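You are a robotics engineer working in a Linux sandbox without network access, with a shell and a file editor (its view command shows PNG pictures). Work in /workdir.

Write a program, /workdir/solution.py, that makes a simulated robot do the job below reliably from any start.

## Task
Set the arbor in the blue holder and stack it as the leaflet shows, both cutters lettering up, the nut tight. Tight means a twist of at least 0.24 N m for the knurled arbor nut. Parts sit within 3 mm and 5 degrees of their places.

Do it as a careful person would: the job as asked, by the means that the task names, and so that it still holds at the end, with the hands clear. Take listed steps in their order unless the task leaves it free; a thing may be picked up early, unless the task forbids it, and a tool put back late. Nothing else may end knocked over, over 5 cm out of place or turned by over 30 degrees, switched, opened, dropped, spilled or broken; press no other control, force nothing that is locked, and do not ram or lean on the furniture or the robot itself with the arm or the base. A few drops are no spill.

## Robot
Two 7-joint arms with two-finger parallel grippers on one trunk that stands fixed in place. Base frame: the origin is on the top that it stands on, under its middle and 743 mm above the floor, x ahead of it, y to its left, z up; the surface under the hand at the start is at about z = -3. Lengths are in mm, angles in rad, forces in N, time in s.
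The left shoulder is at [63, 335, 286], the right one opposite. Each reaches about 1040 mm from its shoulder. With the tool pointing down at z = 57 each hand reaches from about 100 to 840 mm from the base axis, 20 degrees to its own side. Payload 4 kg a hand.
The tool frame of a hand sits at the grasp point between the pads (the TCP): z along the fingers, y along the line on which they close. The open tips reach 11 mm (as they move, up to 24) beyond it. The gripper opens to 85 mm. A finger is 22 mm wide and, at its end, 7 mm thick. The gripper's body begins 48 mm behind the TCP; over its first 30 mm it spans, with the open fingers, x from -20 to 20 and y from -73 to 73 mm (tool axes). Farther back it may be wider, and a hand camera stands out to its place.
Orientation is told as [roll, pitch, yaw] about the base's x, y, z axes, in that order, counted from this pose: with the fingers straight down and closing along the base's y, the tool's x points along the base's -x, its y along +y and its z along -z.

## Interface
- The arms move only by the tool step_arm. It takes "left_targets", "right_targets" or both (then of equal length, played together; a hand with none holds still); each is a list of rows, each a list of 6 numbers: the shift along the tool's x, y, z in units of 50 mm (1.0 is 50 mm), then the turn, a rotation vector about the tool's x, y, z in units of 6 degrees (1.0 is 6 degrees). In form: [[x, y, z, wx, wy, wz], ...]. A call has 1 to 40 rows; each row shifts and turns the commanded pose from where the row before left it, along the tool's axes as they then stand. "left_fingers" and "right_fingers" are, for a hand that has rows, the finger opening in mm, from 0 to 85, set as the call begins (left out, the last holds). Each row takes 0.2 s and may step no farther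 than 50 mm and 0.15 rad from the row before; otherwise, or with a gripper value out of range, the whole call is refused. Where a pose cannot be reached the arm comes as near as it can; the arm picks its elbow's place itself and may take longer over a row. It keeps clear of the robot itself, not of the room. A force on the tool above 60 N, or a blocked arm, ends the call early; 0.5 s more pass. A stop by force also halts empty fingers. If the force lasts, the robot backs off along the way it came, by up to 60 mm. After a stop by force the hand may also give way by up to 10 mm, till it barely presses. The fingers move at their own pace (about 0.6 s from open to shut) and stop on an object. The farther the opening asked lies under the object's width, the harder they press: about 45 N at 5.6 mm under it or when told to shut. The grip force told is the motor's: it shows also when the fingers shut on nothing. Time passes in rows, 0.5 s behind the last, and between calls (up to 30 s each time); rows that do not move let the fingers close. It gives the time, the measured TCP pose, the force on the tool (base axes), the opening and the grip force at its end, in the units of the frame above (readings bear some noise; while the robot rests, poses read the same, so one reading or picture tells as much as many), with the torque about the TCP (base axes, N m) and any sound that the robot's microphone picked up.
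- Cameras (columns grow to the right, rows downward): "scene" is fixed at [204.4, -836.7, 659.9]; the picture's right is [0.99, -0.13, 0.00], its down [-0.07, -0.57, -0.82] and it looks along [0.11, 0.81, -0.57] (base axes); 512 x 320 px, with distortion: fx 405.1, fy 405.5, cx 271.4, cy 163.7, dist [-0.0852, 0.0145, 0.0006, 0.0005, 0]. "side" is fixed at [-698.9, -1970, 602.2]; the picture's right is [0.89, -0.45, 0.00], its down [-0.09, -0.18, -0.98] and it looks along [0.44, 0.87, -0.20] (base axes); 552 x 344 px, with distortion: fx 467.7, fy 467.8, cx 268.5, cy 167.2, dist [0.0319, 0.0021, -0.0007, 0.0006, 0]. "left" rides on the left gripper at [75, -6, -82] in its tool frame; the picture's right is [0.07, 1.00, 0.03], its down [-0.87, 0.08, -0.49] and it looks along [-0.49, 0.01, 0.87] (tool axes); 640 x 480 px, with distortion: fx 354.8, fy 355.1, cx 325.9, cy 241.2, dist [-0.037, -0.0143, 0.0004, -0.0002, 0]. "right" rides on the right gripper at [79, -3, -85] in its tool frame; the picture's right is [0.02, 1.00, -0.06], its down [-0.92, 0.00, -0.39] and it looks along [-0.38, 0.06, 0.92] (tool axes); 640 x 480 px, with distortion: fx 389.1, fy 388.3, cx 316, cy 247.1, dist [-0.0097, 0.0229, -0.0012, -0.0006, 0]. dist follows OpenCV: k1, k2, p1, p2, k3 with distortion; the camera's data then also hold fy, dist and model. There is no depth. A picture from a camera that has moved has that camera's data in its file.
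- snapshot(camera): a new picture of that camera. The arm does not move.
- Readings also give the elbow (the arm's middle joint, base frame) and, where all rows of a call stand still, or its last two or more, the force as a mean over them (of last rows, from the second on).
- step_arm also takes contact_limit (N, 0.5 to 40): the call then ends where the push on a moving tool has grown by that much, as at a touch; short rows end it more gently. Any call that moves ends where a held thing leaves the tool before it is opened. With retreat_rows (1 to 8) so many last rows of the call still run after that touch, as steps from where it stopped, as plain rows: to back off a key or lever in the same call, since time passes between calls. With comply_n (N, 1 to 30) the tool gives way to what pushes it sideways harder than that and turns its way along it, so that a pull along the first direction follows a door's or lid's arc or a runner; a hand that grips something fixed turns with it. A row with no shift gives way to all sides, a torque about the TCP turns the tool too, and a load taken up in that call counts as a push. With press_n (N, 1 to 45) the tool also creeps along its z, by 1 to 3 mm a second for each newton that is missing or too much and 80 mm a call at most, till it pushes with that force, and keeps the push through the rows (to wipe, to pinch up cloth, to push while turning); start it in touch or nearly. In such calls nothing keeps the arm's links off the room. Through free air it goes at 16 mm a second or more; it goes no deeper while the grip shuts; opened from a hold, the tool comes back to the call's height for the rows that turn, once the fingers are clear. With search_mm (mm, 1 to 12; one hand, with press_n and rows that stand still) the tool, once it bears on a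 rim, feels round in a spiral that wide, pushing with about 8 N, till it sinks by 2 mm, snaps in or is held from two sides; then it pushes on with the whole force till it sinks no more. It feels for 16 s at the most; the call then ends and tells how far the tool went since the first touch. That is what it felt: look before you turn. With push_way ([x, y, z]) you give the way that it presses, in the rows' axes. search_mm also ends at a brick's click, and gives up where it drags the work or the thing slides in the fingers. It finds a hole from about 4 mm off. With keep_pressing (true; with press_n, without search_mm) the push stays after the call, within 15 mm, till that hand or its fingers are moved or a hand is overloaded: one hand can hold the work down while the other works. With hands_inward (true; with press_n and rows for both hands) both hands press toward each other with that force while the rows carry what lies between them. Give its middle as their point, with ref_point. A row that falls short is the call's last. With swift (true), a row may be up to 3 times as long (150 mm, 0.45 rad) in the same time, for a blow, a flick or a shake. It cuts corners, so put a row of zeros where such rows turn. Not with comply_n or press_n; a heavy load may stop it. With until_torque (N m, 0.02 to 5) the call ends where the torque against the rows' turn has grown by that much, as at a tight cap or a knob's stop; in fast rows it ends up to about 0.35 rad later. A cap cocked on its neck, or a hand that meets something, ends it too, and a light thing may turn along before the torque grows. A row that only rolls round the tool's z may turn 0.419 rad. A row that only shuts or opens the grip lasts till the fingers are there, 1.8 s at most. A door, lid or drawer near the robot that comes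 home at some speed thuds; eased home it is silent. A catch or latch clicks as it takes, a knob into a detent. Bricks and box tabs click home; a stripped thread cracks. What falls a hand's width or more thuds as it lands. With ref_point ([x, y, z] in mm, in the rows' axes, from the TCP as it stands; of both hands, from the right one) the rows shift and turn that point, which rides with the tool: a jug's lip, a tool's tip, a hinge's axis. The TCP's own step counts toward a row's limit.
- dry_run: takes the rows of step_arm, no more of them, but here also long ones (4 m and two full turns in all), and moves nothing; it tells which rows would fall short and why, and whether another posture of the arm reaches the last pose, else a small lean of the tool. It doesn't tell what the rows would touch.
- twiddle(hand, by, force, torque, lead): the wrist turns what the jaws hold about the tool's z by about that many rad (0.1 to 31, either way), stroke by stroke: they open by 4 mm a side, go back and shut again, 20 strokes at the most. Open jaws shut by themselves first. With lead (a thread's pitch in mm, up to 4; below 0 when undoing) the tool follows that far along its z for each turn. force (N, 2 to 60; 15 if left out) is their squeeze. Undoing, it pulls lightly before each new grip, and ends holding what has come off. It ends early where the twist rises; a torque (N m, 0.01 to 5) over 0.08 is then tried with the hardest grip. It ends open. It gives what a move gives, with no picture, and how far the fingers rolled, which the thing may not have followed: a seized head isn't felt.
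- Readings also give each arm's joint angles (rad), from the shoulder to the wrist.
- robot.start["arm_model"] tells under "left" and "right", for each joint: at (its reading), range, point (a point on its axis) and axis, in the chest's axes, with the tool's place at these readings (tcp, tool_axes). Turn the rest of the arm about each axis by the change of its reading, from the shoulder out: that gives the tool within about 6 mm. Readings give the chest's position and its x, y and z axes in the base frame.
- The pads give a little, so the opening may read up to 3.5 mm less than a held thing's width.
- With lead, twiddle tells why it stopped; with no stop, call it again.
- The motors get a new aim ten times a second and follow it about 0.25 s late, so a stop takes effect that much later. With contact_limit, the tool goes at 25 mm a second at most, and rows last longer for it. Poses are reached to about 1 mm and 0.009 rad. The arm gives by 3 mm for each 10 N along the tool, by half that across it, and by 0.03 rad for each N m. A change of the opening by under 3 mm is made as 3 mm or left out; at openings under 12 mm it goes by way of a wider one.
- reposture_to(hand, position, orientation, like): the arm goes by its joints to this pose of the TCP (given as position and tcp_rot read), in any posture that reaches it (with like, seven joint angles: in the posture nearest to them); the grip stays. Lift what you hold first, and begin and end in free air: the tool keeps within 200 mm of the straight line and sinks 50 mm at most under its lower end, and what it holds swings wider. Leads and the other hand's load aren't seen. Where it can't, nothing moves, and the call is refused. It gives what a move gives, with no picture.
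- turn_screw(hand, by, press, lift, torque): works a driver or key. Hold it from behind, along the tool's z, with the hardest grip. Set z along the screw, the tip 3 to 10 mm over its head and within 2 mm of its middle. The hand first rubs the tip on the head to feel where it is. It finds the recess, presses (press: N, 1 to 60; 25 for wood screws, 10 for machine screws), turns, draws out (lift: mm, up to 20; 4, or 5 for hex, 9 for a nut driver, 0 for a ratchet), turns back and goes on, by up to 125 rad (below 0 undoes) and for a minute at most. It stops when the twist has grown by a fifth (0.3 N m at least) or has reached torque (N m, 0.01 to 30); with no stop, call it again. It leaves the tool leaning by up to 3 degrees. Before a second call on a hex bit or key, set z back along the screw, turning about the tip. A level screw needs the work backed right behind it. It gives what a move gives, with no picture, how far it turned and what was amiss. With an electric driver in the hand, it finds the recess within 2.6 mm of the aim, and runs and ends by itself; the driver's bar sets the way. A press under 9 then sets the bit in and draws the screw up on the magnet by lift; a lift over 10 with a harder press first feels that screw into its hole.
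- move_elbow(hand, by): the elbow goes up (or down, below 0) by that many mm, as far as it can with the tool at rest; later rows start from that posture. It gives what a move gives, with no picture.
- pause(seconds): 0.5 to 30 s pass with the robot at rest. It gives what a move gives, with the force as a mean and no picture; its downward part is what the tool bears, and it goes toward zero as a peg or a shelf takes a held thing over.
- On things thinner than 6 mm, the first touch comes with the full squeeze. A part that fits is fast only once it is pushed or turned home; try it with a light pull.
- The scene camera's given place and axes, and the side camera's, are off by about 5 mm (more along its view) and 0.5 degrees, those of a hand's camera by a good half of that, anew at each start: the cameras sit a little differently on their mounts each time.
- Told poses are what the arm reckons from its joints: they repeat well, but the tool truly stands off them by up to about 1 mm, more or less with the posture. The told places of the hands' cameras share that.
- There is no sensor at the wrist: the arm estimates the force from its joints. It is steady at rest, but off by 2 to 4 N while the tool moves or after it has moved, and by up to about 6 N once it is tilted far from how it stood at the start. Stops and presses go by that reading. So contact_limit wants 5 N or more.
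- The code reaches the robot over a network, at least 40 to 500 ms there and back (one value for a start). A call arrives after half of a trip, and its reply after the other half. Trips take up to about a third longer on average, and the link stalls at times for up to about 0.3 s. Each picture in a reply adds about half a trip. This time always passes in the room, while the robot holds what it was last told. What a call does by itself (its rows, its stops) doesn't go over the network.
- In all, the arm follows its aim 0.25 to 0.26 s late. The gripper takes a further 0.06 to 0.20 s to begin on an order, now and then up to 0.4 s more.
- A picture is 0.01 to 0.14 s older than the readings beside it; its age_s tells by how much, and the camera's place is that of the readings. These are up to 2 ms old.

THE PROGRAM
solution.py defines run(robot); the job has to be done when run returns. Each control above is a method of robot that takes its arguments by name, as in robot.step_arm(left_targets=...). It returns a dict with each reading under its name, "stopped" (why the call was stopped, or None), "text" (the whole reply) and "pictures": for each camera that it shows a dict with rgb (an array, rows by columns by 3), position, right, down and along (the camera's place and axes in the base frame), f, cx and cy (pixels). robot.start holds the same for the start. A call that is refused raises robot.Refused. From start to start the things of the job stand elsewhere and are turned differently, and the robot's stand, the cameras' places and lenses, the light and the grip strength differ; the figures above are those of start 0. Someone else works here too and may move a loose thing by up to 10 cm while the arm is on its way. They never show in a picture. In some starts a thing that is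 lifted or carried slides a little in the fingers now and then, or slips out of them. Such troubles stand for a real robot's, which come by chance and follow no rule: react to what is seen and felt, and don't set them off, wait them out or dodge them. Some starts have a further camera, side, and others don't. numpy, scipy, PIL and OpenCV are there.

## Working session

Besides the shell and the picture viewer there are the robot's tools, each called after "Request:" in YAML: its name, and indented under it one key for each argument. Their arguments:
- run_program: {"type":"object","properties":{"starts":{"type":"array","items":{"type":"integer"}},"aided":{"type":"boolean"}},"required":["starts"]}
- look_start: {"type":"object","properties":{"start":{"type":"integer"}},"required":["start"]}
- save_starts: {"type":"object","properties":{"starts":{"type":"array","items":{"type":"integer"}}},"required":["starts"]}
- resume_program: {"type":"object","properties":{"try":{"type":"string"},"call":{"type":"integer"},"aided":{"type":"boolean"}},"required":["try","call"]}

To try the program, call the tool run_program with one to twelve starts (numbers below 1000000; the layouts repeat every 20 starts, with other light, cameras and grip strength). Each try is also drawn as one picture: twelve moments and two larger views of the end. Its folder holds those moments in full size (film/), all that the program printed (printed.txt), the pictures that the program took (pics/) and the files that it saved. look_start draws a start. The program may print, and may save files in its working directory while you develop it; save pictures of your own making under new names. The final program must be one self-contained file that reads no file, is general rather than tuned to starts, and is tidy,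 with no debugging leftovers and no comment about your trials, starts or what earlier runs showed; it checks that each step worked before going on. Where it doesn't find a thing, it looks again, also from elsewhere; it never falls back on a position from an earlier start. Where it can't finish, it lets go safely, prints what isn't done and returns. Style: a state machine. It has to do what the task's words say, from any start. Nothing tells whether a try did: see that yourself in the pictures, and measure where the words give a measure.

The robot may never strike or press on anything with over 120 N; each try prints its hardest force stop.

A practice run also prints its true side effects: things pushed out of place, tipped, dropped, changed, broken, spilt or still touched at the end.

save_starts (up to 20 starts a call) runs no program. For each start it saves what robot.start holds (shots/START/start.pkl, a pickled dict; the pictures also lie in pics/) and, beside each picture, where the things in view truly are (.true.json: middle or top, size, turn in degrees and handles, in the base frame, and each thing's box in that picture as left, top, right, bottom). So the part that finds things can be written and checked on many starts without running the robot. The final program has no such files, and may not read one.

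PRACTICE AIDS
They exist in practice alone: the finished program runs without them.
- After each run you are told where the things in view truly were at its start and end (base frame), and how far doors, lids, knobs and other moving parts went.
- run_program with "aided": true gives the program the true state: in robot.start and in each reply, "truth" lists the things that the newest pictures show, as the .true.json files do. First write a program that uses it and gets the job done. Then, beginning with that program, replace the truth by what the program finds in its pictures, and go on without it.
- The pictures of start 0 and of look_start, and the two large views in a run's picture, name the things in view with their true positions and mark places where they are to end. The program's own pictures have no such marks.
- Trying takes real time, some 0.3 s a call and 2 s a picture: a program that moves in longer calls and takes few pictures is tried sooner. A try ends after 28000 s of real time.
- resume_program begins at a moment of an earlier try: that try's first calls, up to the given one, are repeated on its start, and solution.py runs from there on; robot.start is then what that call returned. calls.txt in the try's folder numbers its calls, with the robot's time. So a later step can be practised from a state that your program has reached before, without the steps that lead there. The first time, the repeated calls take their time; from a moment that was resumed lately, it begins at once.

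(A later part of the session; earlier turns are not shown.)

View /workdir/tmp/m1.png

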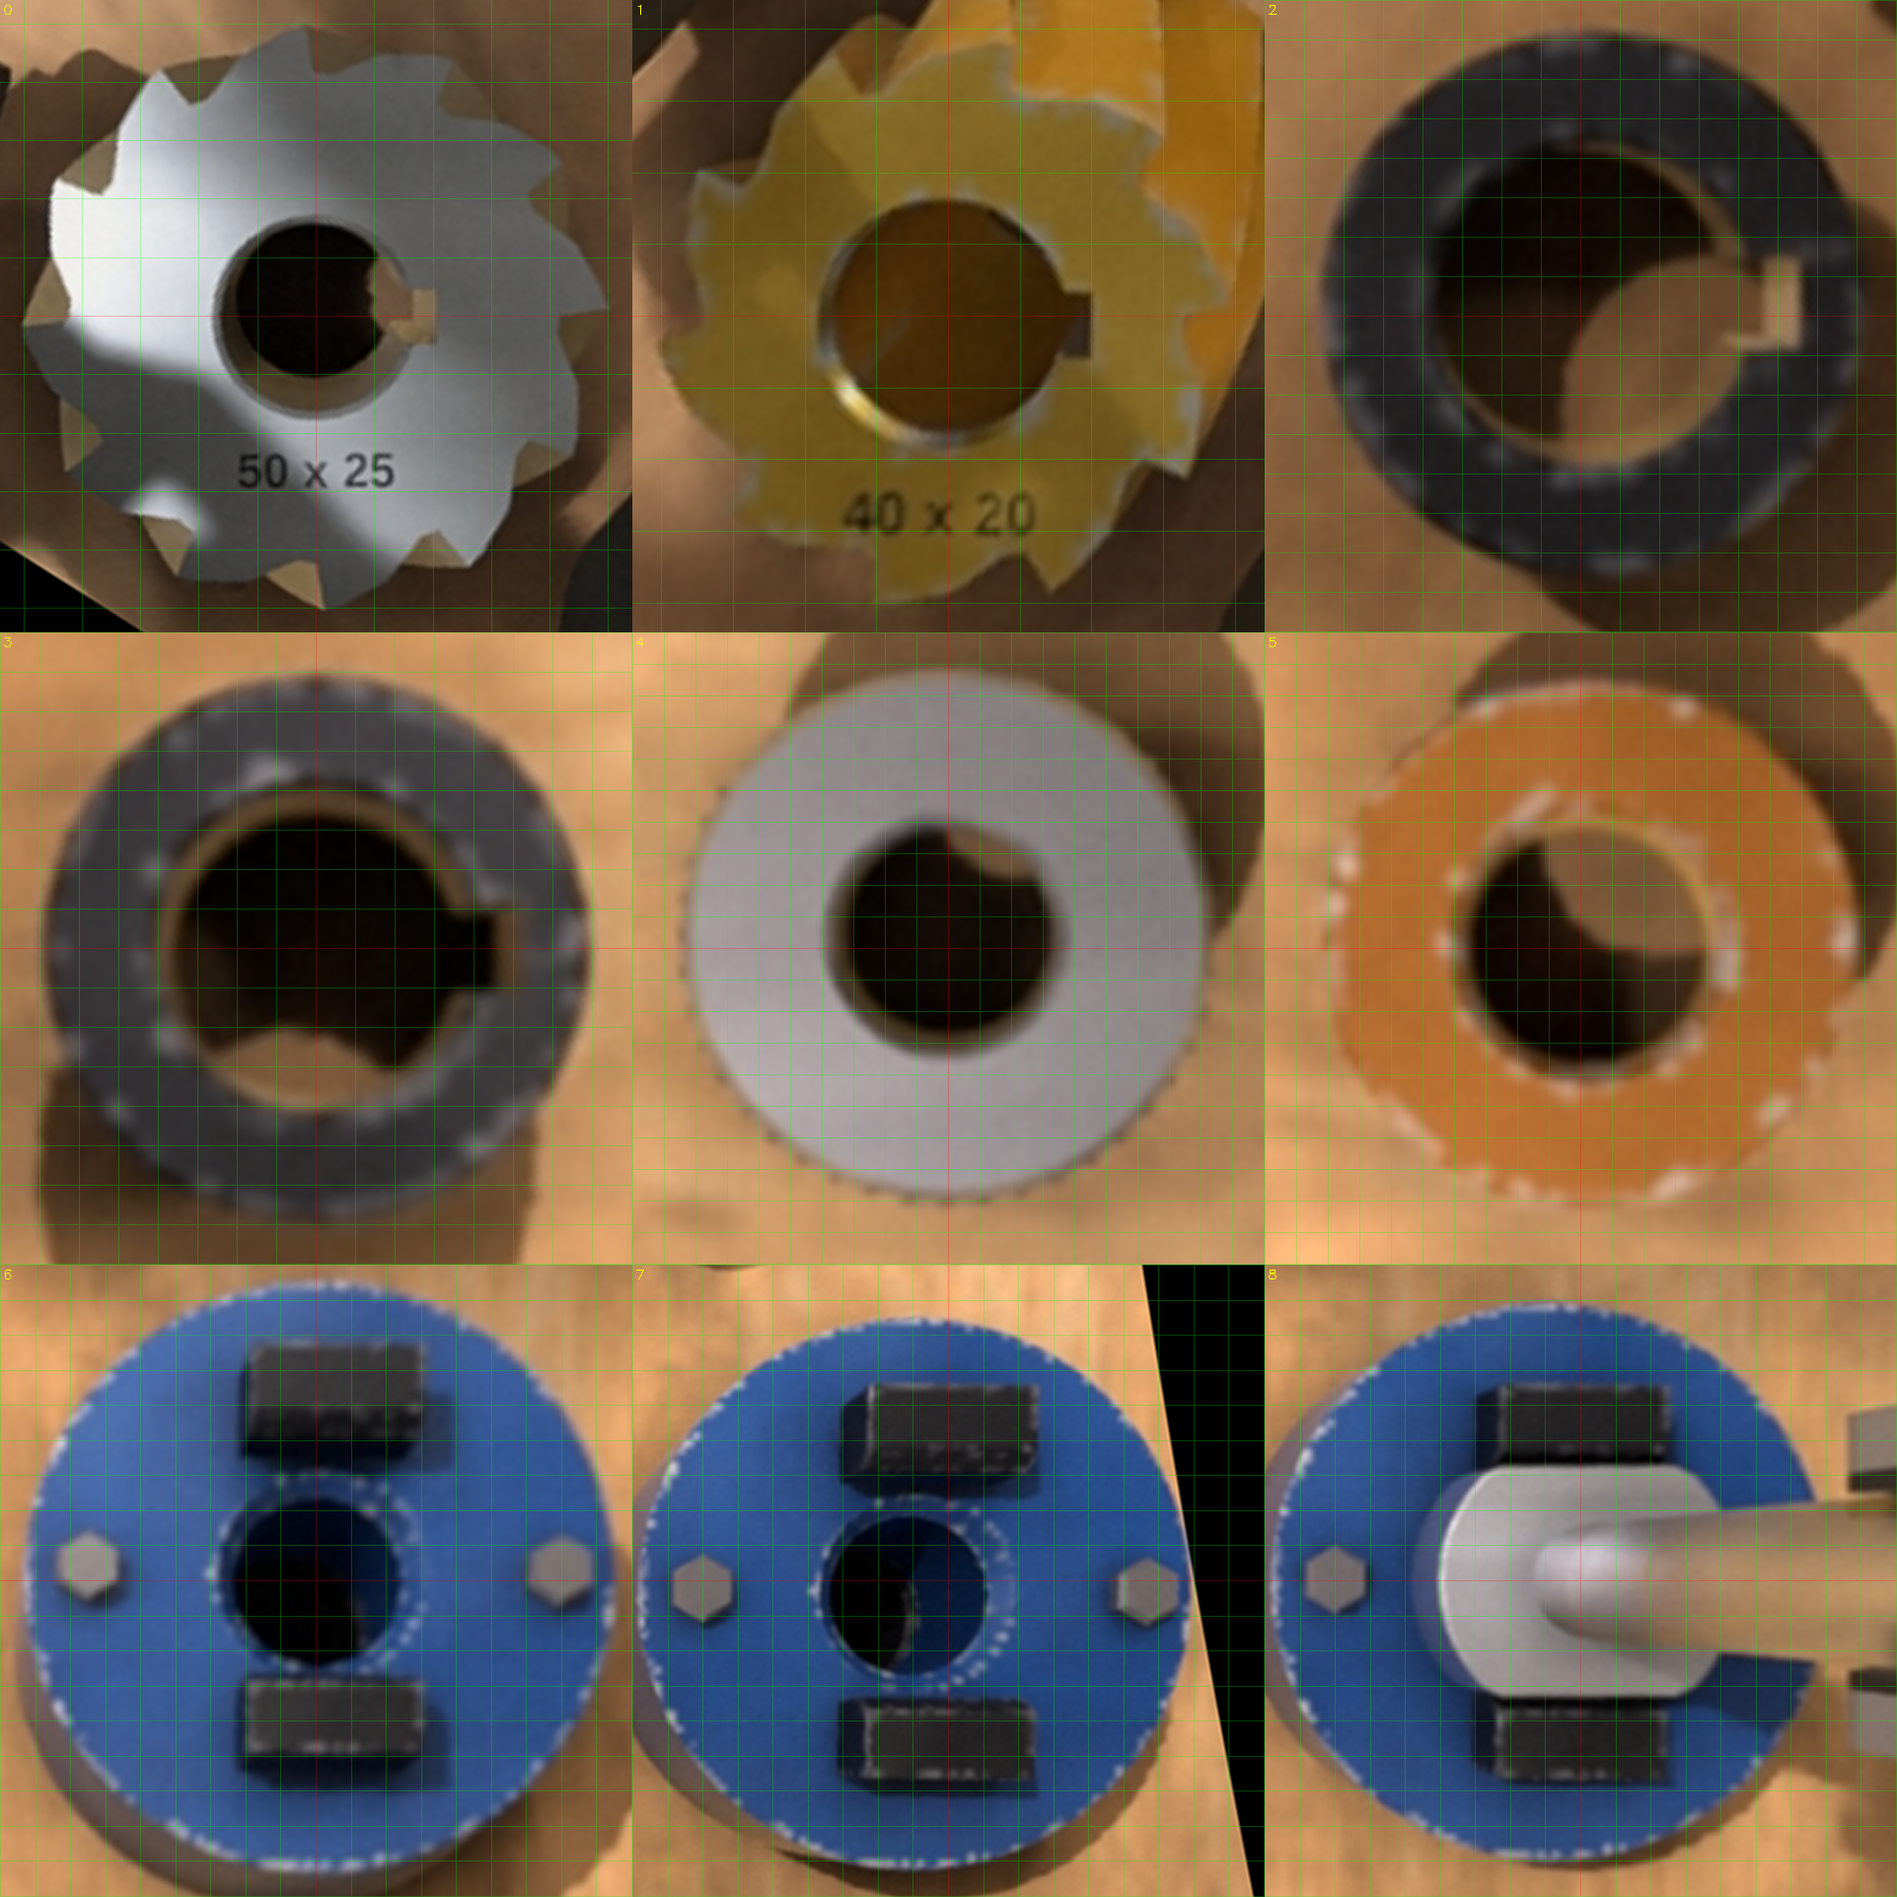

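```bash
cd /workdir && ls -la . dev tmp data | head -120 && cat dev/base.py
```

```text
.:
total 48
drwxr-xr-x  9 agent agent 4096 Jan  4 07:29 .
drwxr-xr-x 22 root  root  4096 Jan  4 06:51 ..
drwxr-xr-x  2 agent agent 4096 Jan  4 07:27 data
drwxr-xr-x  2 agent agent 4096 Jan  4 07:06 dev
drwxr-xr-x  2 agent agent 4096 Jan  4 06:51 pics
drwxr-xr-x 30 agent agent 4096 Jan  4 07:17 runs
drwxr-xr-x 22 agent agent 4096 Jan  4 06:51 shots
-rw-r--r--  1 agent agent 7813 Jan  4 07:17 solution.py
drwxr-xr-x  3 agent agent 4096 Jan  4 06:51 start0
drwxr-xr-x  2 agent agent 4096 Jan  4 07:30 tmp

data:
total 201156
drwxr-xr-x 2 agent agent     4096 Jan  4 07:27 .
drwxr-xr-x 9 agent agent     4096 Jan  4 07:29 ..
-rw-r--r-- 1 agent agent     4134 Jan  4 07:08 cal.pkl
-rw-r--r-- 1 agent agent  3345193 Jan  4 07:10 e1.pkl
-rw-r--r-- 1 agent agent  6220048 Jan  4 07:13 e2.pkl
-rw-r--r-- 1 agent agent  1577707 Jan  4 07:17 e3.pkl
-rw-r--r-- 1 agent agent  6784443 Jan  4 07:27 e4.pkl
-rw-r--r-- 1 agent agent  9744454 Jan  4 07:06 s1.pkl
-rw-r--r-- 1 agent agent 10623854 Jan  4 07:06 s10.pkl
-rw-r--r-- 1 agent agent  9372555 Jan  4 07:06 s11.pkl
-rw-r--r-- 1 agent agent 10300927 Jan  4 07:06 s12.pkl
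-rw-r--r-- 1 agent agent 10174727 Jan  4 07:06 s13.pkl
-rw-r--r-- 1 agent agent  9852052 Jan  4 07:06 s14.pkl
-rw-r--r-- 1 agent agent 10246003 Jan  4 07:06 s15.pkl
-rw-r--r-- 1 agent agent  9625183 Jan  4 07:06 s16.pkl
-rw-r--r-- 1 agent agent  9991328 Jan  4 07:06 s17.pkl
-rw-r--r-- 1 agent agent  9576641 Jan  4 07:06 s18.pkl
-rw-r--r-- 1 agent agent  9749832 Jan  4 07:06 s19.pkl
-rw-r--r-- 1 agent agent 10260097 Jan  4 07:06 s2.pkl
-rw-r--r-- 1 agent agent  9425771 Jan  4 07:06 s20.pkl
-rw-r--r-- 1 agent agent  9419205 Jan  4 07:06 s3.pkl
-rw-r--r-- 1 agent agent  9551365 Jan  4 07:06 s4.pkl
-rw-r--r-- 1 agent agent  9642207 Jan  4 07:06 s5.pkl
-rw-r--r-- 1 agent agent 10373539 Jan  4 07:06 s7.pkl
-rw-r--r-- 1 agent agent 10160882 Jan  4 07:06 s8.pkl
-rw-r--r-- 1 agent agent  9897653 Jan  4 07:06 s9.pkl

dev:
total 24
drwxr-xr-x 2 agent agent 4096 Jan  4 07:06 .
drwxr-xr-x 9 agent agent 4096 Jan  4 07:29 ..
-rw-r--r-- 1 agent agent 6103 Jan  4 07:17 base.py
-rw-r--r-- 1 agent agent 4175 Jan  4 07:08 vis.py

tmp:
total 5016
drwxr-xr-x 2 agent agent    4096 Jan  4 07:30 .
drwxr-xr-x 9 agent agent    4096 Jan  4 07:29 ..
-rw-r--r-- 1 agent agent     473 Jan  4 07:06 c.py
-rw-r--r-- 1 agent agent     777 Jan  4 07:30 det.py
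-rw-r--r-- 1 agent agent    1433 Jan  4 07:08 g.py
-rw-r--r-- 1 agent agent     890 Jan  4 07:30 g2.py
-rw-r--r-- 1 agent agent 3543903 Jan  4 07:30 m1.png
-rw-r--r-- 1 agent agent 1547191 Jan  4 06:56 m2.png
-rw-r--r-- 1 agent agent    2552 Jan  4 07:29 map.py
-rw-r--r-- 1 agent agent     789 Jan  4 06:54 mont.py
-rw-r--r-- 1 agent agent    1374 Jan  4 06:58 top.py
-rw-r--r-- 1 agent agent     630 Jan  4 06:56 z.py
import numpy as np, cv2, math, pickle
from scipy.spatial.transform import Rotation as Rot
R0 = np.diag([-1.0, 1.0, -1.0])
def rot_of(rpy): return Rot.from_euler('xyz', rpy).as_matrix() @ R0
def rpy_of(R): return Rot.from_matrix(R @ R0).as_euler('xyz')
def down(yaw, pitch=0.0): return rot_of([0, pitch, yaw])
class Bot:
    def __init__(s, robot):
        s.r = robot; s.last = robot.start
        s.cmd = {h: s.pose(h) for h in ('left', 'right')}
        s.cam = {}
        for h in ('left', 'right'):
            pic = robot.start['pictures'].get(h)
            if pic is None:
                pic = robot.snapshot(camera=h)['pictures'][h]
            p, R = s.pose(h)
            s.cam[h] = (R.T @ (np.array(pic['position']) - p), R.T @ np.array([pic['right'], pic['down'], pic['along']]).T)
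    def pose(s, h): return np.array(s.last[h + '_position'], float), rot_of(s.last[h + '_tcp_rot'])
    def rows(s, h, p, R, step=45.0, turn=0.14):
        p0, Ra = s.cmd[h]
        rv = Rot.from_matrix(Ra.T @ R).as_rotvec()
        n = max(1, int(math.ceil(max(np.linalg.norm(p - p0) / step, np.linalg.norm(rv) / turn))))
        rows = []
        for i in range(n):
            Ri = Ra @ Rot.from_rotvec(rv * i / n).as_matrix()
            rows.append(list(Ri.T @ (p - p0) / n / 50) + list(rv / n / math.radians(6)))
        return [[float(v) for v in r] for r in rows]
    def move(s, h, p, R=None, fingers=None, step=45.0, turn=0.14, still=0, **kw):
        p = np.array(p, float)
        if R is None: R = s.cmd[h][1]
        rows = s.rows(h, p, R, step, turn) + [[0.0]*6]*still
        for i in range(0, len(rows), 40):
            a = {h + '_targets': rows[i:i + 40]}
            if fingers is not None: a[h + '_fingers'] = fingers
            s.last = s.r.step_arm(**a, **kw)
            if s.last['stopped']: break
        s.cmd[h] = (p, R)
        q, Q = s.pose(h)
        if s.last['stopped'] or np.linalg.norm(q - p) > 3 or kw.get('press_n'):
            print('MOVE', h, p, q, s.last['stopped']); s.cmd[h] = (q, Q)
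        return s.last
    def snap(s, c):
        s.sn = s.r.snapshot(camera=c); return s.sn['pictures'][c]
    def look(s, h, target, dist, yaw=0.0, lean=0.0):
        t, C = s.cam[h]
        al = C[:, 2]
        R = down(yaw, math.atan2(-al[0], al[2]) - lean)
        p = np.array(target, float) - R @ al * dist - R @ t
        return p, R
SH = {'left': np.array([60., 330.]), 'right': np.array([60., -330.])}
SIDE = {'left': 1, 'right': -1}
def wrap(a): return (a + math.pi) % (2 * math.pi) - math.pi
def orient(phi, tilt=0.0): return rot_of([0, tilt, phi - math.pi])
def az(h, p): return math.atan2(p[1] - SH[h][1], p[0] - SH[h][0])
class Bot2(Bot):
    def __init__(s, robot):
        super().__init__(robot)
        s.shots = []; s.ht = {}
        for h in SH:
            p, R = s.pose(h); rel0 = -SIDE[h] * robot.start[h + '_joint angles'][6]
            phi = math.atan2(R[1, 0], R[0, 0]); a = az(h, p)
            s.ht[h] = (a + rel0 + wrap(phi - a - rel0), math.asin(R[2, 0]))
    def go(s, h, p, phi=None, tilt=None, fingers=None, step=45.0, turn=0.13, still=0, **kw):
        p = np.array(p, float); p0, Ra = s.cmd[h]; f0, t0 = s.ht[h]
        phi = f0 if phi is None else phi; tilt = t0 if tilt is None else tilt
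        n = max(1, int(math.ceil(max(np.linalg.norm(p - p0) / step, math.hypot(phi - f0, tilt - t0) / turn))))
        rows = []; pa = p0
        for i in range(1, n + 1):
            k = i / n; pb = p0 + (p - p0) * k; Rb = orient(f0 + (phi - f0) * k, t0 + (tilt - t0) * k)
            rows.append([float(v) for v in np.r_[Ra.T @ (pb - pa) / 50, Rot.from_matrix(Ra.T @ Rb).as_rotvec() / math.radians(6)]]); pa, Ra = pb, Rb
        rows += [[0.0] * 6] * still
        for i in range(0, len(rows), 40):
            a = {h + '_targets': rows[i:i + 40]}
            if fingers is not None: a[h + '_fingers'] = fingers
            s.last = s.r.step_arm(**a, **kw)
            if s.last['stopped']: break
        s.cmd[h] = (p, Ra); s.ht[h] = (phi, tilt)
        q, Q = s.pose(h)
        if s.last['stopped'] or np.linalg.norm(q - p) > 3 or kw.get('press_n'):
            print('MOVE', h, p, q, s.last['stopped']); s.cmd[h] = (q, Q)
        return s.last
    def shot(s, h, tag=''):
        pic = s.snap(h); p, R = s.pose(h)
        d = {k: v for k, v in pic.items() if k != 'rgb'}
        d['png'] = cv2.imencode('.png', np.array(pic['rgb']))[1]
        d.update(hand=h, p=p, R=R, tag=tag, q=s.last[h + '_joint angles'], gap=s.last[h + '_finger_gap'], truth=s.sn.get('truth'))
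        s.shots.append(d); return pic
    def save(s): pickle.dump(s.shots, open('shots.pkl', 'wb'))
    def tell(s, h, tag=''):
        L = s.last; print(tag, h, L[h + '_position'], L[h + '_tcp_rot'], 'F', L[h + '_contact_force'], 'T', L[h + '_torque'], 'gap', L[h + '_finger_gap'], L[h + '_finger_force'], 'q', L[h + '_joint angles'], L['stopped'], L.get('sound', ''))

def ik(h, p, R):
    s = SIDE[h]; w = np.array(p) - 309.5 * R[:, 2] - np.r_[SH[h], 286.0]
    a = math.atan2(w[1], w[0]); d = np.linalg.norm(w); L1, L2 = 420.8, 314.4
    q4 = math.acos(np.clip((d * d - L1 * L1 - L2 * L2) / (2 * L1 * L2), -1, 1))
    q2 = math.atan2(math.hypot(w[0], w[1]), w[2]) - math.atan2(L2 * math.sin(q4), L1 + L2 * math.cos(q4))
    W = Rot.from_euler('ZY', [a, q2 + q4]).as_matrix().T @ R @ np.diag([-1., -1, 1])
    q5, q6, q7 = Rot.from_matrix(W).as_euler('ZYZ')
    return [float(v) for v in (-s * a, q2, 0, q4, s * q5, q6, s * q7)]
def repost(b, h, p, rel, tilt=0.0):
    phi = az(h, p) + rel; R = orient(phi, tilt)
    b.last = b.r.reposture_to(hand=h, position=[float(v) for v in p], orientation=[float(v) for v in rpy_of(R)], like=ik(h, p, R))
    b.cmd[h] = (np.array(p, float), R); b.ht[h] = (phi, tilt)
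def reach(g): return float(np.interp(g,[0,28,44,60,85],[24,23.6,21.9,18.9,10.7]))
def dry(b,h,way):
    pa,Ra=b.cmd[h]; rows=[]
    for pb,Rb in way:
        pb=np.array(pb,float)
        rows.append([float(v) for v in np.r_[Ra.T @ (pb - pa) / 50, Rot.from_matrix(Ra.T @ Rb).as_rotvec() / math.radians(6)]]); pa, Ra = pb, Rb
    return b.r.dry_run(**{h+'_targets':rows})
```

```bash
cd /workdir && cat dev/vis.py && cat tmp/map.py && cat tmp/det.py && cat tmp/mont.py
```

```text
import numpy as np, cv2, math, pickle, sys
from scipy.spatial.transform import Rotation as Rot
from scipy.optimize import least_squares
from scipy.spatial import cKDTree
sys.path.insert(0,'/workdir/tmp')
from mont import mont
class View:
    def __init__(s,d):
        s.d=d; s.rgb=cv2.imdecode(d['png'],1); s.hand=d['hand']; s.p=d['p']; s.R=d['R']; s.tag=d['tag']
        s.C0=np.array([d['right'],d['down'],d['along']]).T; s.o0=np.array(d['position'])
        s.C0=Rot.from_matrix(s.C0).as_matrix()
        s.K=np.array([[d['f'],0,d['cx']],[0,d['fy'],d['cy']],[0,0,1]]); s.dist=np.array(d['dist'],float)
        s.fix(np.zeros(6))
    def fix(s,e):
        s.o=s.o0+s.R@e[:3]; s.C=s.C0@Rot.from_rotvec(e[3:]).as_matrix()
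    def proj(s,P):
        q=(np.asarray(P,float)-s.o)@s.C; z=np.maximum(q[...,2],1); x=q[...,0]/z;y=q[...,1]/z;r2=np.minimum(x*x+y*y,2)
        k1,k2,p1,p2,k3=s.dist; k=1+r2*(k1+r2*(k2+r2*k3))
        return np.stack([s.K[0,0]*(x*k+2*p1*x*y+p2*(r2+2*x*x))+s.K[0,2], s.K[1,1]*(y*k+p1*(r2+2*y*y)+2*p2*x*y)+s.K[1,2]],-1)
    def norm(s,uv):
        n=cv2.undistortPoints(np.asarray(uv,float).reshape(-1,1,2),s.K,s.dist).reshape(-1,2); return np.c_[n,np.ones(len(n))]
    def onplane(s,uv,z):
        r=s.norm(uv)@s.C.T; return s.o+r*((z-s.o[2])/r[:,2])[:,None]
    def top(s,c,z,half,res,img=None,interp=cv2.INTER_CUBIC):
        a=np.arange(-half,half+1e-6,res); X,Y=np.meshgrid(c[0]+a,c[1]+a,indexing='ij')
        uv=s.proj(np.stack([X,Y,0*X+z],-1)).astype('f4'); return cv2.remap(s.rgb if img is None else img,uv,None,interp)
def load(f): return [View(d) for d in pickle.load(open(f,'rb'))]
def truth(V):
    T={}
    for v in V:
        for t in v.d['truth'] or []: T[t['name']]=t
    return T
def calib(V,verbose=False):
    sift=cv2.SIFT_create(1500,contrastThreshold=0.008)
    F=[]
    for v in V:
        kp,de=sift.detectAndCompute(cv2.cvtColor(v.rgb,cv2.COLOR_RGB2GRAY),None)
        uv=np.array([k.pt for k in kp])-0.25; F.append((v.norm(uv),de,v.onplane(uv,-5)))
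    M=[];bf=cv2.BFMatcher()
    for i in range(len(V)):
        for j in range(i):
            for a,b in bf.knnMatch(F[i][1],F[j][1],k=2):
                if a.distance<0.75*b.distance and np.linalg.norm(F[i][2][a.queryIdx]-F[j][2][a.trainIdx])<25:
                    M.append((i,j,*F[i][0][a.queryIdx],*F[j][0][a.trainIdx]))
    M=np.array(M);I=M[:,0].astype(int);J=M[:,1].astype(int);n=len(V)
    def res(x,s):
        for v in V: v.fix(x[:6]*[1,1,1,.002,.002,.002])
        d=x[7:].reshape(n,6)
        O=np.array([v.o for v in V])+d[:,:3]*0.3;C=Rot.from_rotvec(d[:,3:]*0.0007).as_matrix()@np.array([v.C for v in V])
        def pt(I,N):
            r=np.einsum('nij,nj->ni',C[I],N); return (O[I]+r*((x[6]-O[I,2])/r[:,2])[:,None])[:,:2]
        e=pt(I,M[:,2:5])-pt(J,M[:,5:8]); m=np.linalg.norm(e,axis=1,keepdims=True); res.m=m
        return np.r_[(e/np.sqrt(1+(m/s)**2)).ravel(),x[:6]/3,x[7:]]
    x=np.zeros(7+6*n);x[6]=-5
    for s in(8,2,0.8): r=least_squares(res,x,args=(s,),max_nfev=15); x=r.x
    res(x,1); cov=np.linalg.inv(r.jac.T@r.jac)
    if verbose: print(len(M),(res.m<1).sum(),np.median(res.m).round(2),x[:7].round(2),'sd',np.sqrt(np.diag(cov))[:7].round(1),'pose',np.abs(x[7:].reshape(n,6)).max(0).round(1))
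    return x[:6]*[1,1,1,.002,.002,.002],x[6]
import json
def frompic(path,ref,e):
    d=json.load(open(path+'.json')); d['png']=cv2.imencode('.png',cv2.imread(path+'.png')[...,::-1].copy())[1]
    C=Rot.from_matrix(np.array([d['right'],d['down'],d['along']]).T).as_matrix()
    R=C@ref.C0.T@ref.R; d.update(hand=ref.hand,R=R,p=np.array(d['position'])-R@ref.R.T@(ref.o0-ref.p),tag='')
    v=View(d); v.fix(e); return v
def grid(im,half,res,step=5):
    im=im[...,::-1].copy(); o=im.copy()
    for a in np.arange(-(half//step)*step,half+1e-6,step):
        k=int(round((a+half)/res)); c=(0,0,255) if a==0 else (0,255,0)
        cv2.line(o,(k,0),(k,9999),c,1);cv2.line(o,(0,k),(9999,k),c,1)
    return cv2.addWeighted(im,.75,o,.25,0)
def plane(v,c,e1,e2,half,res):
    a=np.arange(-half,half+1e-6,res); A,B=np.meshgrid(a,a,indexing='ij')
    return cv2.remap(v.rgb,v.proj(np.array(c)+A[...,None]*e1+B[...,None]*e2).astype('f4'),None,cv2.INTER_CUBIC)
import sys; sys.path.insert(0,'dev')
from vis import *
import time
from scipy import ndimage as ndi
cal=pickle.load(open('data/cal.pkl','rb'))
def get(s):
    V=load(f'data/s{s}.pkl');T=truth(V)
    V=[v for v in V if v.tag in('survey','spin')]
    for v in V:v.fix(cal[s,v.hand][0])
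    for v in V:
        m=np.full((480,640),255,np.uint8)
        for sg in(-1,1):
            P=np.array([[x,sg*y,z] for x in(-15,15) for y,z in((39,14),(56,14),(39,-40),(80,-40),(78,-20))])
            cv2.fillConvexPoly(m,cv2.convexHull(v.proj(v.p+P@v.R.T).astype(np.int32)),0)
        v.mask=m
    return V,T,(cal[s,'left'][1]+cal[s,'right'][1])/2
def G(res,z):
    X,Y=np.meshgrid(np.arange(-200,800,res),np.arange(-650,800,res),indexing='ij');return np.stack([X,Y,0*X+z],-1)
bl=lambda a,s:cv2.GaussianBlur(a,(0,0),s)
def tablemaps(V,z0):
    P=G(2,z0);Ts=[];Ms=[];Cs=[]
    for v in V:
        uv=v.proj(P).astype('f4');L=np.log(bl(v.rgb.astype('f4'),0.7)+8)
        L=cv2.remap(L,uv,None,1,borderMode=cv2.BORDER_REPLICATE);m=cv2.remap(v.mask,uv,None,0)>0
        g=L[...,0]+L[...,1];b=bl(g,0.6)-bl(g,1.8);b=b/np.sqrt(bl(b*b,1.5)+1e-5)*m
        Ts.append(b);Ms.append(m);Cs.append(np.dstack([L[...,0]-L[...,1],L[...,1]-L[...,2]]))
    S=sum(Ts);out=[]
    for b,m,c in zip(Ts,Ms,Cs):
        o=S-b;ncc=bl(o*b,3)/np.sqrt(bl(o*o,3)*bl(b*b,3)+1e-6)
        sure=(ncc>0.8)&m;med=np.median(c[sure],0)
        d=np.linalg.norm(bl(c,1)-med,axis=2)/np.linalg.norm(med)
        t=(ncc>0.5)&m&(d<0.35)
        out.append(cv2.morphologyEx(t.astype('u1'),cv2.MORPH_OPEN,np.ones((7,7),'u1')))
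    return out,Ms
def heights(V,tab,z0):
    P=G(5,0)[...,:2];H=np.full(P.shape[:2],400.)
    for z in np.arange(300,-1,-10):
        n=0
        for v,t in zip(V,tab):
            Q=v.o[:2]+(P-v.o[:2])*(v.o[2]-z0)/(v.o[2]-z0-z)
            n=n+cv2.remap(t,((Q-[-200,-650])/2)[...,::-1].astype('f4'),None,0)
        H[n>=2]=z
    return H
if __name__=='__main__':
    o=[]
    for s in map(int,sys.argv[1:]):
        V,T,z0=get(s);t=time.time();tab,Ms=tablemaps(V,z0);H=heights(V,tab,z0);print(time.time()-t)
        im=cv2.applyColorMap((np.sqrt(H/400)*255).astype('u1'),cv2.COLORMAP_JET);im=cv2.resize(im,None,fx=2,fy=2,interpolation=0)
        for n,t in T.items():
            c=t['centre'];sz=t['size'] if t['tilt']!=90 else [t['size'][0],t['size'][2]]
            cv2.polylines(im,[cv2.boxPoints((((c[1]+650)/2.5,(c[0]+200)/2.5),(sz[1]/2.5,sz[0]/2.5),-t['yaw'])).astype('i4')],1,(255,255,255))
        o.append(im[::-1,::-1].copy())
    mont(o,'tmp/m1.png',3,1,sys.argv[1:])
import sys; sys.path.insert(0,'dev'); sys.path.insert(0,'tmp')
from map import *
PARTS={'short collar':(14,12),'large slab cutter':(25,25),'long collar':(14,19),'small slab cutter':(20,20),'running bush':(17,14),'knurled arbor nut':(17,17)}
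o=[]
for s in [1,2,3,4,5,7,8,9,10,11,12,13,14,15,16,17,18,19,20]:
    V,T,z0=get(s)
    for n,(R,h) in list(PARTS.items())+[('stub arbor',(21,110)),('stub arbor',(21,210))]:
        c=T[n]['centre'];ims=[]
        for v in V:
            if v.top(c,z0+h,20,2,v.mask,0).min()>0: ims.append(v.top(c,z0+h,29.5,0.5))
        o.append(np.median(ims,0).astype('u1')[...,::-1] if ims else np.zeros((119,119,3),'u1'))
        o[-1]=o[-1].copy();cv2.putText(o[-1],str(len(ims)),(95,114),0,.4,(255,255,255))
mont(o,'tmp/m1.png',16,1,['']*len(o))
import sys,cv2,numpy as np
def mont(files,out,cols,scale=1.0,labels=None):
    ims=[cv2.imread(f) if isinstance(f,str) else f for f in files]
    ims=[cv2.resize(i,None,fx=scale,fy=scale,interpolation=cv2.INTER_AREA if scale<1 else cv2.INTER_CUBIC) for i in ims]
    h=max(i.shape[0] for i in ims); w=max(i.shape[1] for i in ims)
    rows=(len(ims)+cols-1)//cols
    M=np.zeros((rows*h,cols*w,3),np.uint8)
    for k,i in enumerate(ims):
        r,c=divmod(k,cols); M[r*h:r*h+i.shape[0],c*w:c*w+i.shape[1]]=i
        l=labels[k] if labels else (files[k].split('/')[-1] if isinstance(files[k],str) else str(k))
        cv2.putText(M,l,(c*w+3,r*h+14),0,0.45,(0,255,255),1)
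    cv2.imwrite(out,M)
if __name__=='__main__':
    mont(sys.argv[4:],sys.argv[1],int(sys.argv[2]),float(sys.argv[3]))
```

```bash
cd /workdir && ls runs runs/012_start1 shots/0 shots/0/pics && tail -45 solution.py && cat shots/0/pics/*scene.true.json | head -150; python3 tmp/mont.py tmp/m1.png 2 1 start0/pics/000_scene.png start0/pics/000_side.png start0/pics/000_left.png start0/pics/000_right.png
```

```text
runs:
003_start1
004_start1
005_start1
005_start8
006_start1
006_start8
007_start10
007_start2
007_start20
007_start3
007_start4
007_start5
007_start6
007_start7
007_start9
008_start11
008_start12
008_start13
008_start14
008_start15
008_start16
008_start17
008_start18
008_start19
009_start1
010_start1
011_start1
012_start1

runs/012_start1:
calls.txt
film
film.png
pics
printed.txt
shots.pkl
solution.py

shots/0:
pics
start.pkl

shots/0/pics:
000_left.json
000_left.png
000_right.json
000_right.png
000_scene.json
000_scene.png
000_side.json
000_side.png
    s = SIDE[h]; w = np.array(p) - 309.5 * R[:, 2] - np.r_[SH[h], 286.0]
    a = math.atan2(w[1], w[0]); d = np.linalg.norm(w); L1, L2 = 420.8, 314.4
    q4 = math.acos(np.clip((d * d - L1 * L1 - L2 * L2) / (2 * L1 * L2), -1, 1))
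    q2 = math.atan2(math.hypot(w[0], w[1]), w[2]) - math.atan2(L2 * math.sin(q4), L1 + L2 * math.cos(q4))
    W = Rot.from_euler('ZY', [a, q2 + q4]).as_matrix().T @ R @ np.diag([-1., -1, 1])
    q5, q6, q7 = Rot.from_matrix(W).as_euler('ZYZ')
    return [float(v) for v in (-s * a, q2, 0, q4, s * q5, q6, s * q7)]
def repost(b, h, p, rel, tilt=0.0):
    phi = az(h, p) + rel; R = orient(phi, tilt)
    b.last = b.r.reposture_to(hand=h, position=[float(v) for v in p], orientation=[float(v) for v in rpy_of(R)], like=ik(h, p, R))
    b.cmd[h] = (np.array(p, float), R); b.ht[h] = (phi, tilt)
def reach(g): return float(np.interp(g,[0,28,44,60,85],[24,23.6,21.9,18.9,10.7]))
def dry(b,h,way):
    pa,Ra=b.cmd[h]; rows=[]
    for pb,Rb in way:
        pb=np.array(pb,float)
        rows.append([float(v) for v in np.r_[Ra.T @ (pb - pa) / 50, Rot.from_matrix(Ra.T @ Rb).as_rotvec() / math.radians(6)]]); pa, Ra = pb, Rb
    return b.r.dry_run(**{h+'_targets':rows})
def run(robot):
    b = Bot2(robot); D=math.radians
    z0=-2.8; H=np.array([287.4,41.2]); tilt=0
    for h,c,kw,dia,ht,seat,phi in (('right',(4,-106),129,40,20,94,3.14),('right',(304,-41),82,34,14,114,-1.3),('right',(217,152),82,34,17,128,2.3)):
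        def tcp(c,zb,phi): return np.array([*c,zb+2.0+reach(dia)])
        b.go(h,tcp((170,-110),200,phi),phi,tilt,fingers=dia+20)
        b.go(h,tcp(c,200,phi),phi,tilt,fingers=dia+20)
        b.go(h,tcp(c,z0,phi),step=10,still=2); b.shot(h,'at');b.tell(h)
        b.go(h,tcp(c,z0,phi),fingers=0); b.tell(h,'grip')
        b.go(h,tcp(c,z0+160,phi),still=2); b.shot(h,'held');b.tell(h)
        b.go(h,tcp((170,-110),200,phi))
        phi+=D(82-kw)
        b.go(h,tcp(H,z0+160,phi),phi)
        b.go(h,tcp(H,z0+143,phi),phi,still=2);b.shot(h,'over')
        b.go(h,tcp(H,z0+seat-5,phi),step=3,contact_limit=8,still=2); b.tell(h,f'in {b.pose(h)[0][2]-tcp(H,z0,0)[2]:.1f}')
        if ht==17:
            b.shot(h,'on')
            for k in range(6):
                b.last=robot.twiddle(hand=h,by=12,force=20,torque=0.4,lead=2.0); b.tell(h,f'tw {b.pose(h)[0][2]-tcp(H,z0,0)[2]:.1f}')
                print({k:v for k,v in b.last.items() if not k.startswith(('left','right_','chest','truth','text'))}); print([l for l in b.last['text'].split('\n') if not l.startswith(('left_','right_','chest'))])
                b.shot(h,'tw'); print([t for t in b.sn['truth'] if 'nut' in t['name']])
                if b.last['stopped']: break
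            b=Bot3(b)
        p=b.cmd[h][0]; b.go(h,p,fingers=dia+16); b.go(h,p+[0,0,100],still=2); b.shot(h,'set')
    b.save()
def Bot3(b):
    h='right'; p,R=b.pose(h); b.cmd[h]=(p,R); b.ht[h]=(math.atan2(R[1,0],R[0,0]),0); return bcat: 'shots/0/pics/*scene.true.json': No such file or directory
```

View /workdir/tmp/m1.png

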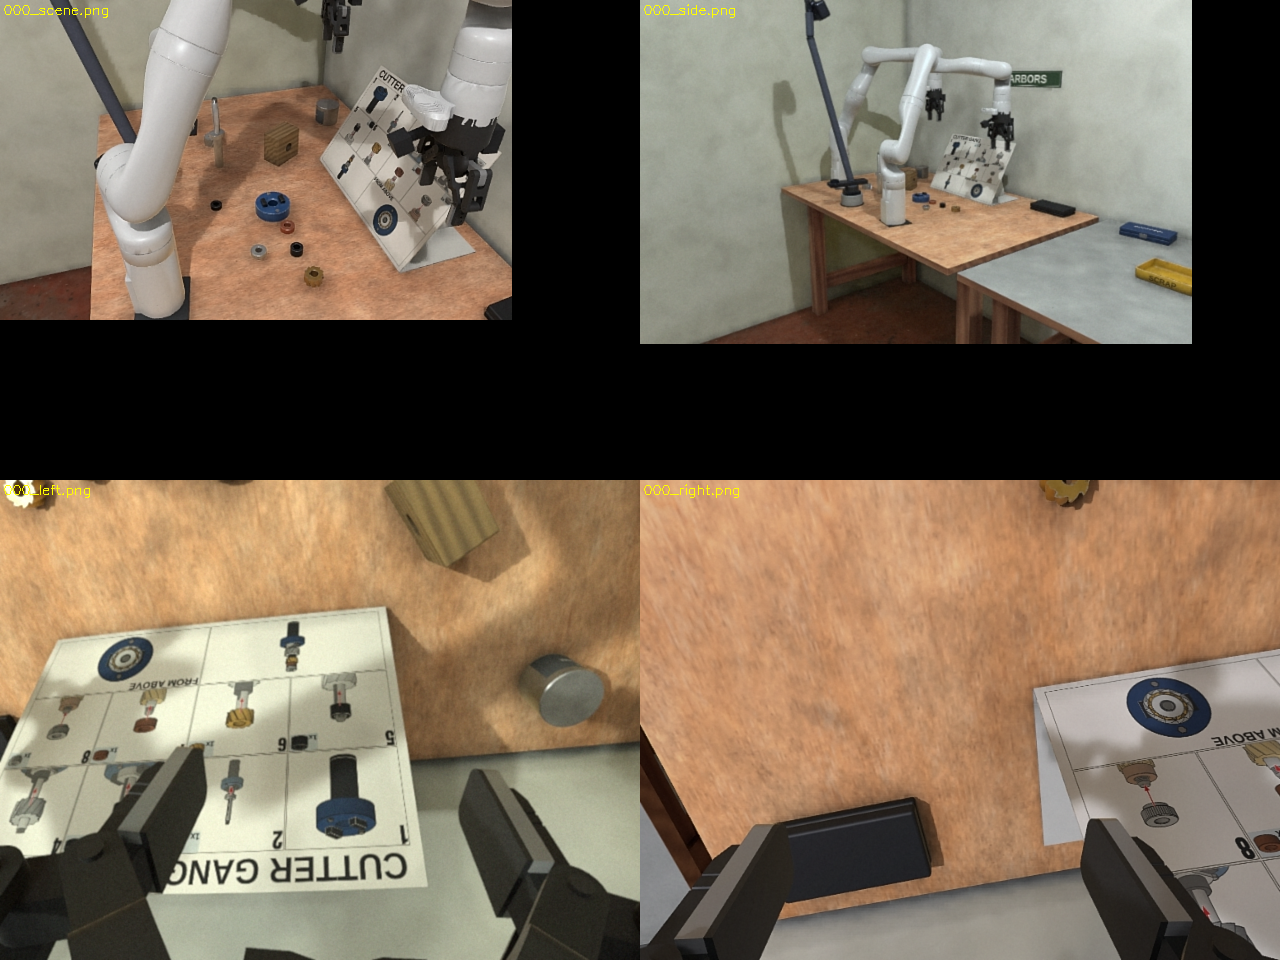

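Request:
save_starts:
  starts: [21,22,23,24,25,26,27,28,29,30,31,32,33,34,35,36,37,38,39,40]

```text
shots/21: start.pkl, pics/000_scene.true.json, pics/000_right.true.json, pics/000_left.true.json, pics/000_side.true.json
shots/22: start.pkl, pics/000_scene.true.json, pics/000_right.true.json, pics/000_left.true.json, pics/000_side.true.json
shots/23: start.pkl, pics/000_scene.true.json, pics/000_right.true.json, pics/000_left.true.json, pics/000_side.true.json
shots/24: start.pkl, pics/000_scene.true.json, pics/000_right.true.json, pics/000_left.true.json, pics/000_side.true.json
shots/25: start.pkl, pics/000_scene.true.json, pics/000_right.true.json, pics/000_left.true.json, pics/000_side.true.json
shots/26: start.pkl, pics/000_scene.true.json, pics/000_right.true.json, pics/000_left.true.json, pics/000_side.true.json
shots/27: start.pkl, pics/000_scene.true.json, pics/000_right.true.json, pics/000_left.true.json, pics/000_side.true.json
shots/28: start.pkl, pics/000_scene.true.json, pics/000_right.true.json, pics/000_left.true.json, pics/000_side.true.json
shots/29: start.pkl, pics/000_scene.true.json, pics/000_right.true.json, pics/000_left.true.json, pics/000_side.true.json
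shots/30: start.pkl, 
shots/31: start.pkl, pics/000_scene.true.json, pics/000_right.true.json, pics/000_left.true.json, pics/000_side.true.json
shots/32: start.pkl, pics/000_scene.true.json, pics/000_right.true.json, pics/000_left.true.json, pics/000_side.true.json
shots/33: start.pkl, pics/000_scene.true.json, pics/000_right.true.json, pics/000_left.true.json, pics/000_side.true.json
shots/34: start.pkl, pics/000_scene.true.json, pics/000_right.true.json, pics/000_left.true.json, pics/000_side.true.json
shots/35: start.pkl, pics/000_scene.true.json, pics/000_right.true.json, pics/000_left.true.json, pics/000_side.true.json
shots/36: start.pkl, pics/000_scene.true.json, pics/000_right.true.json, pics/000_left.true.json, pics/000_side.true.json
shots/37: start.pkl, pics/000_scene.true.json, pics/000_right.true.json, pics/000_left.true.json, pics/000_side.true.json
shots/38: start.pkl, pics/000_scene.true.json, pics/000_right.true.json, pics/000_left.true.json, pics/000_side.true.json
shots/39: start.pkl, pics/000_scene.true.json, pics/000_right.true.json, pics/000_left.true.json, pics/000_side.true.json
shots/40: start.pkl, 
```

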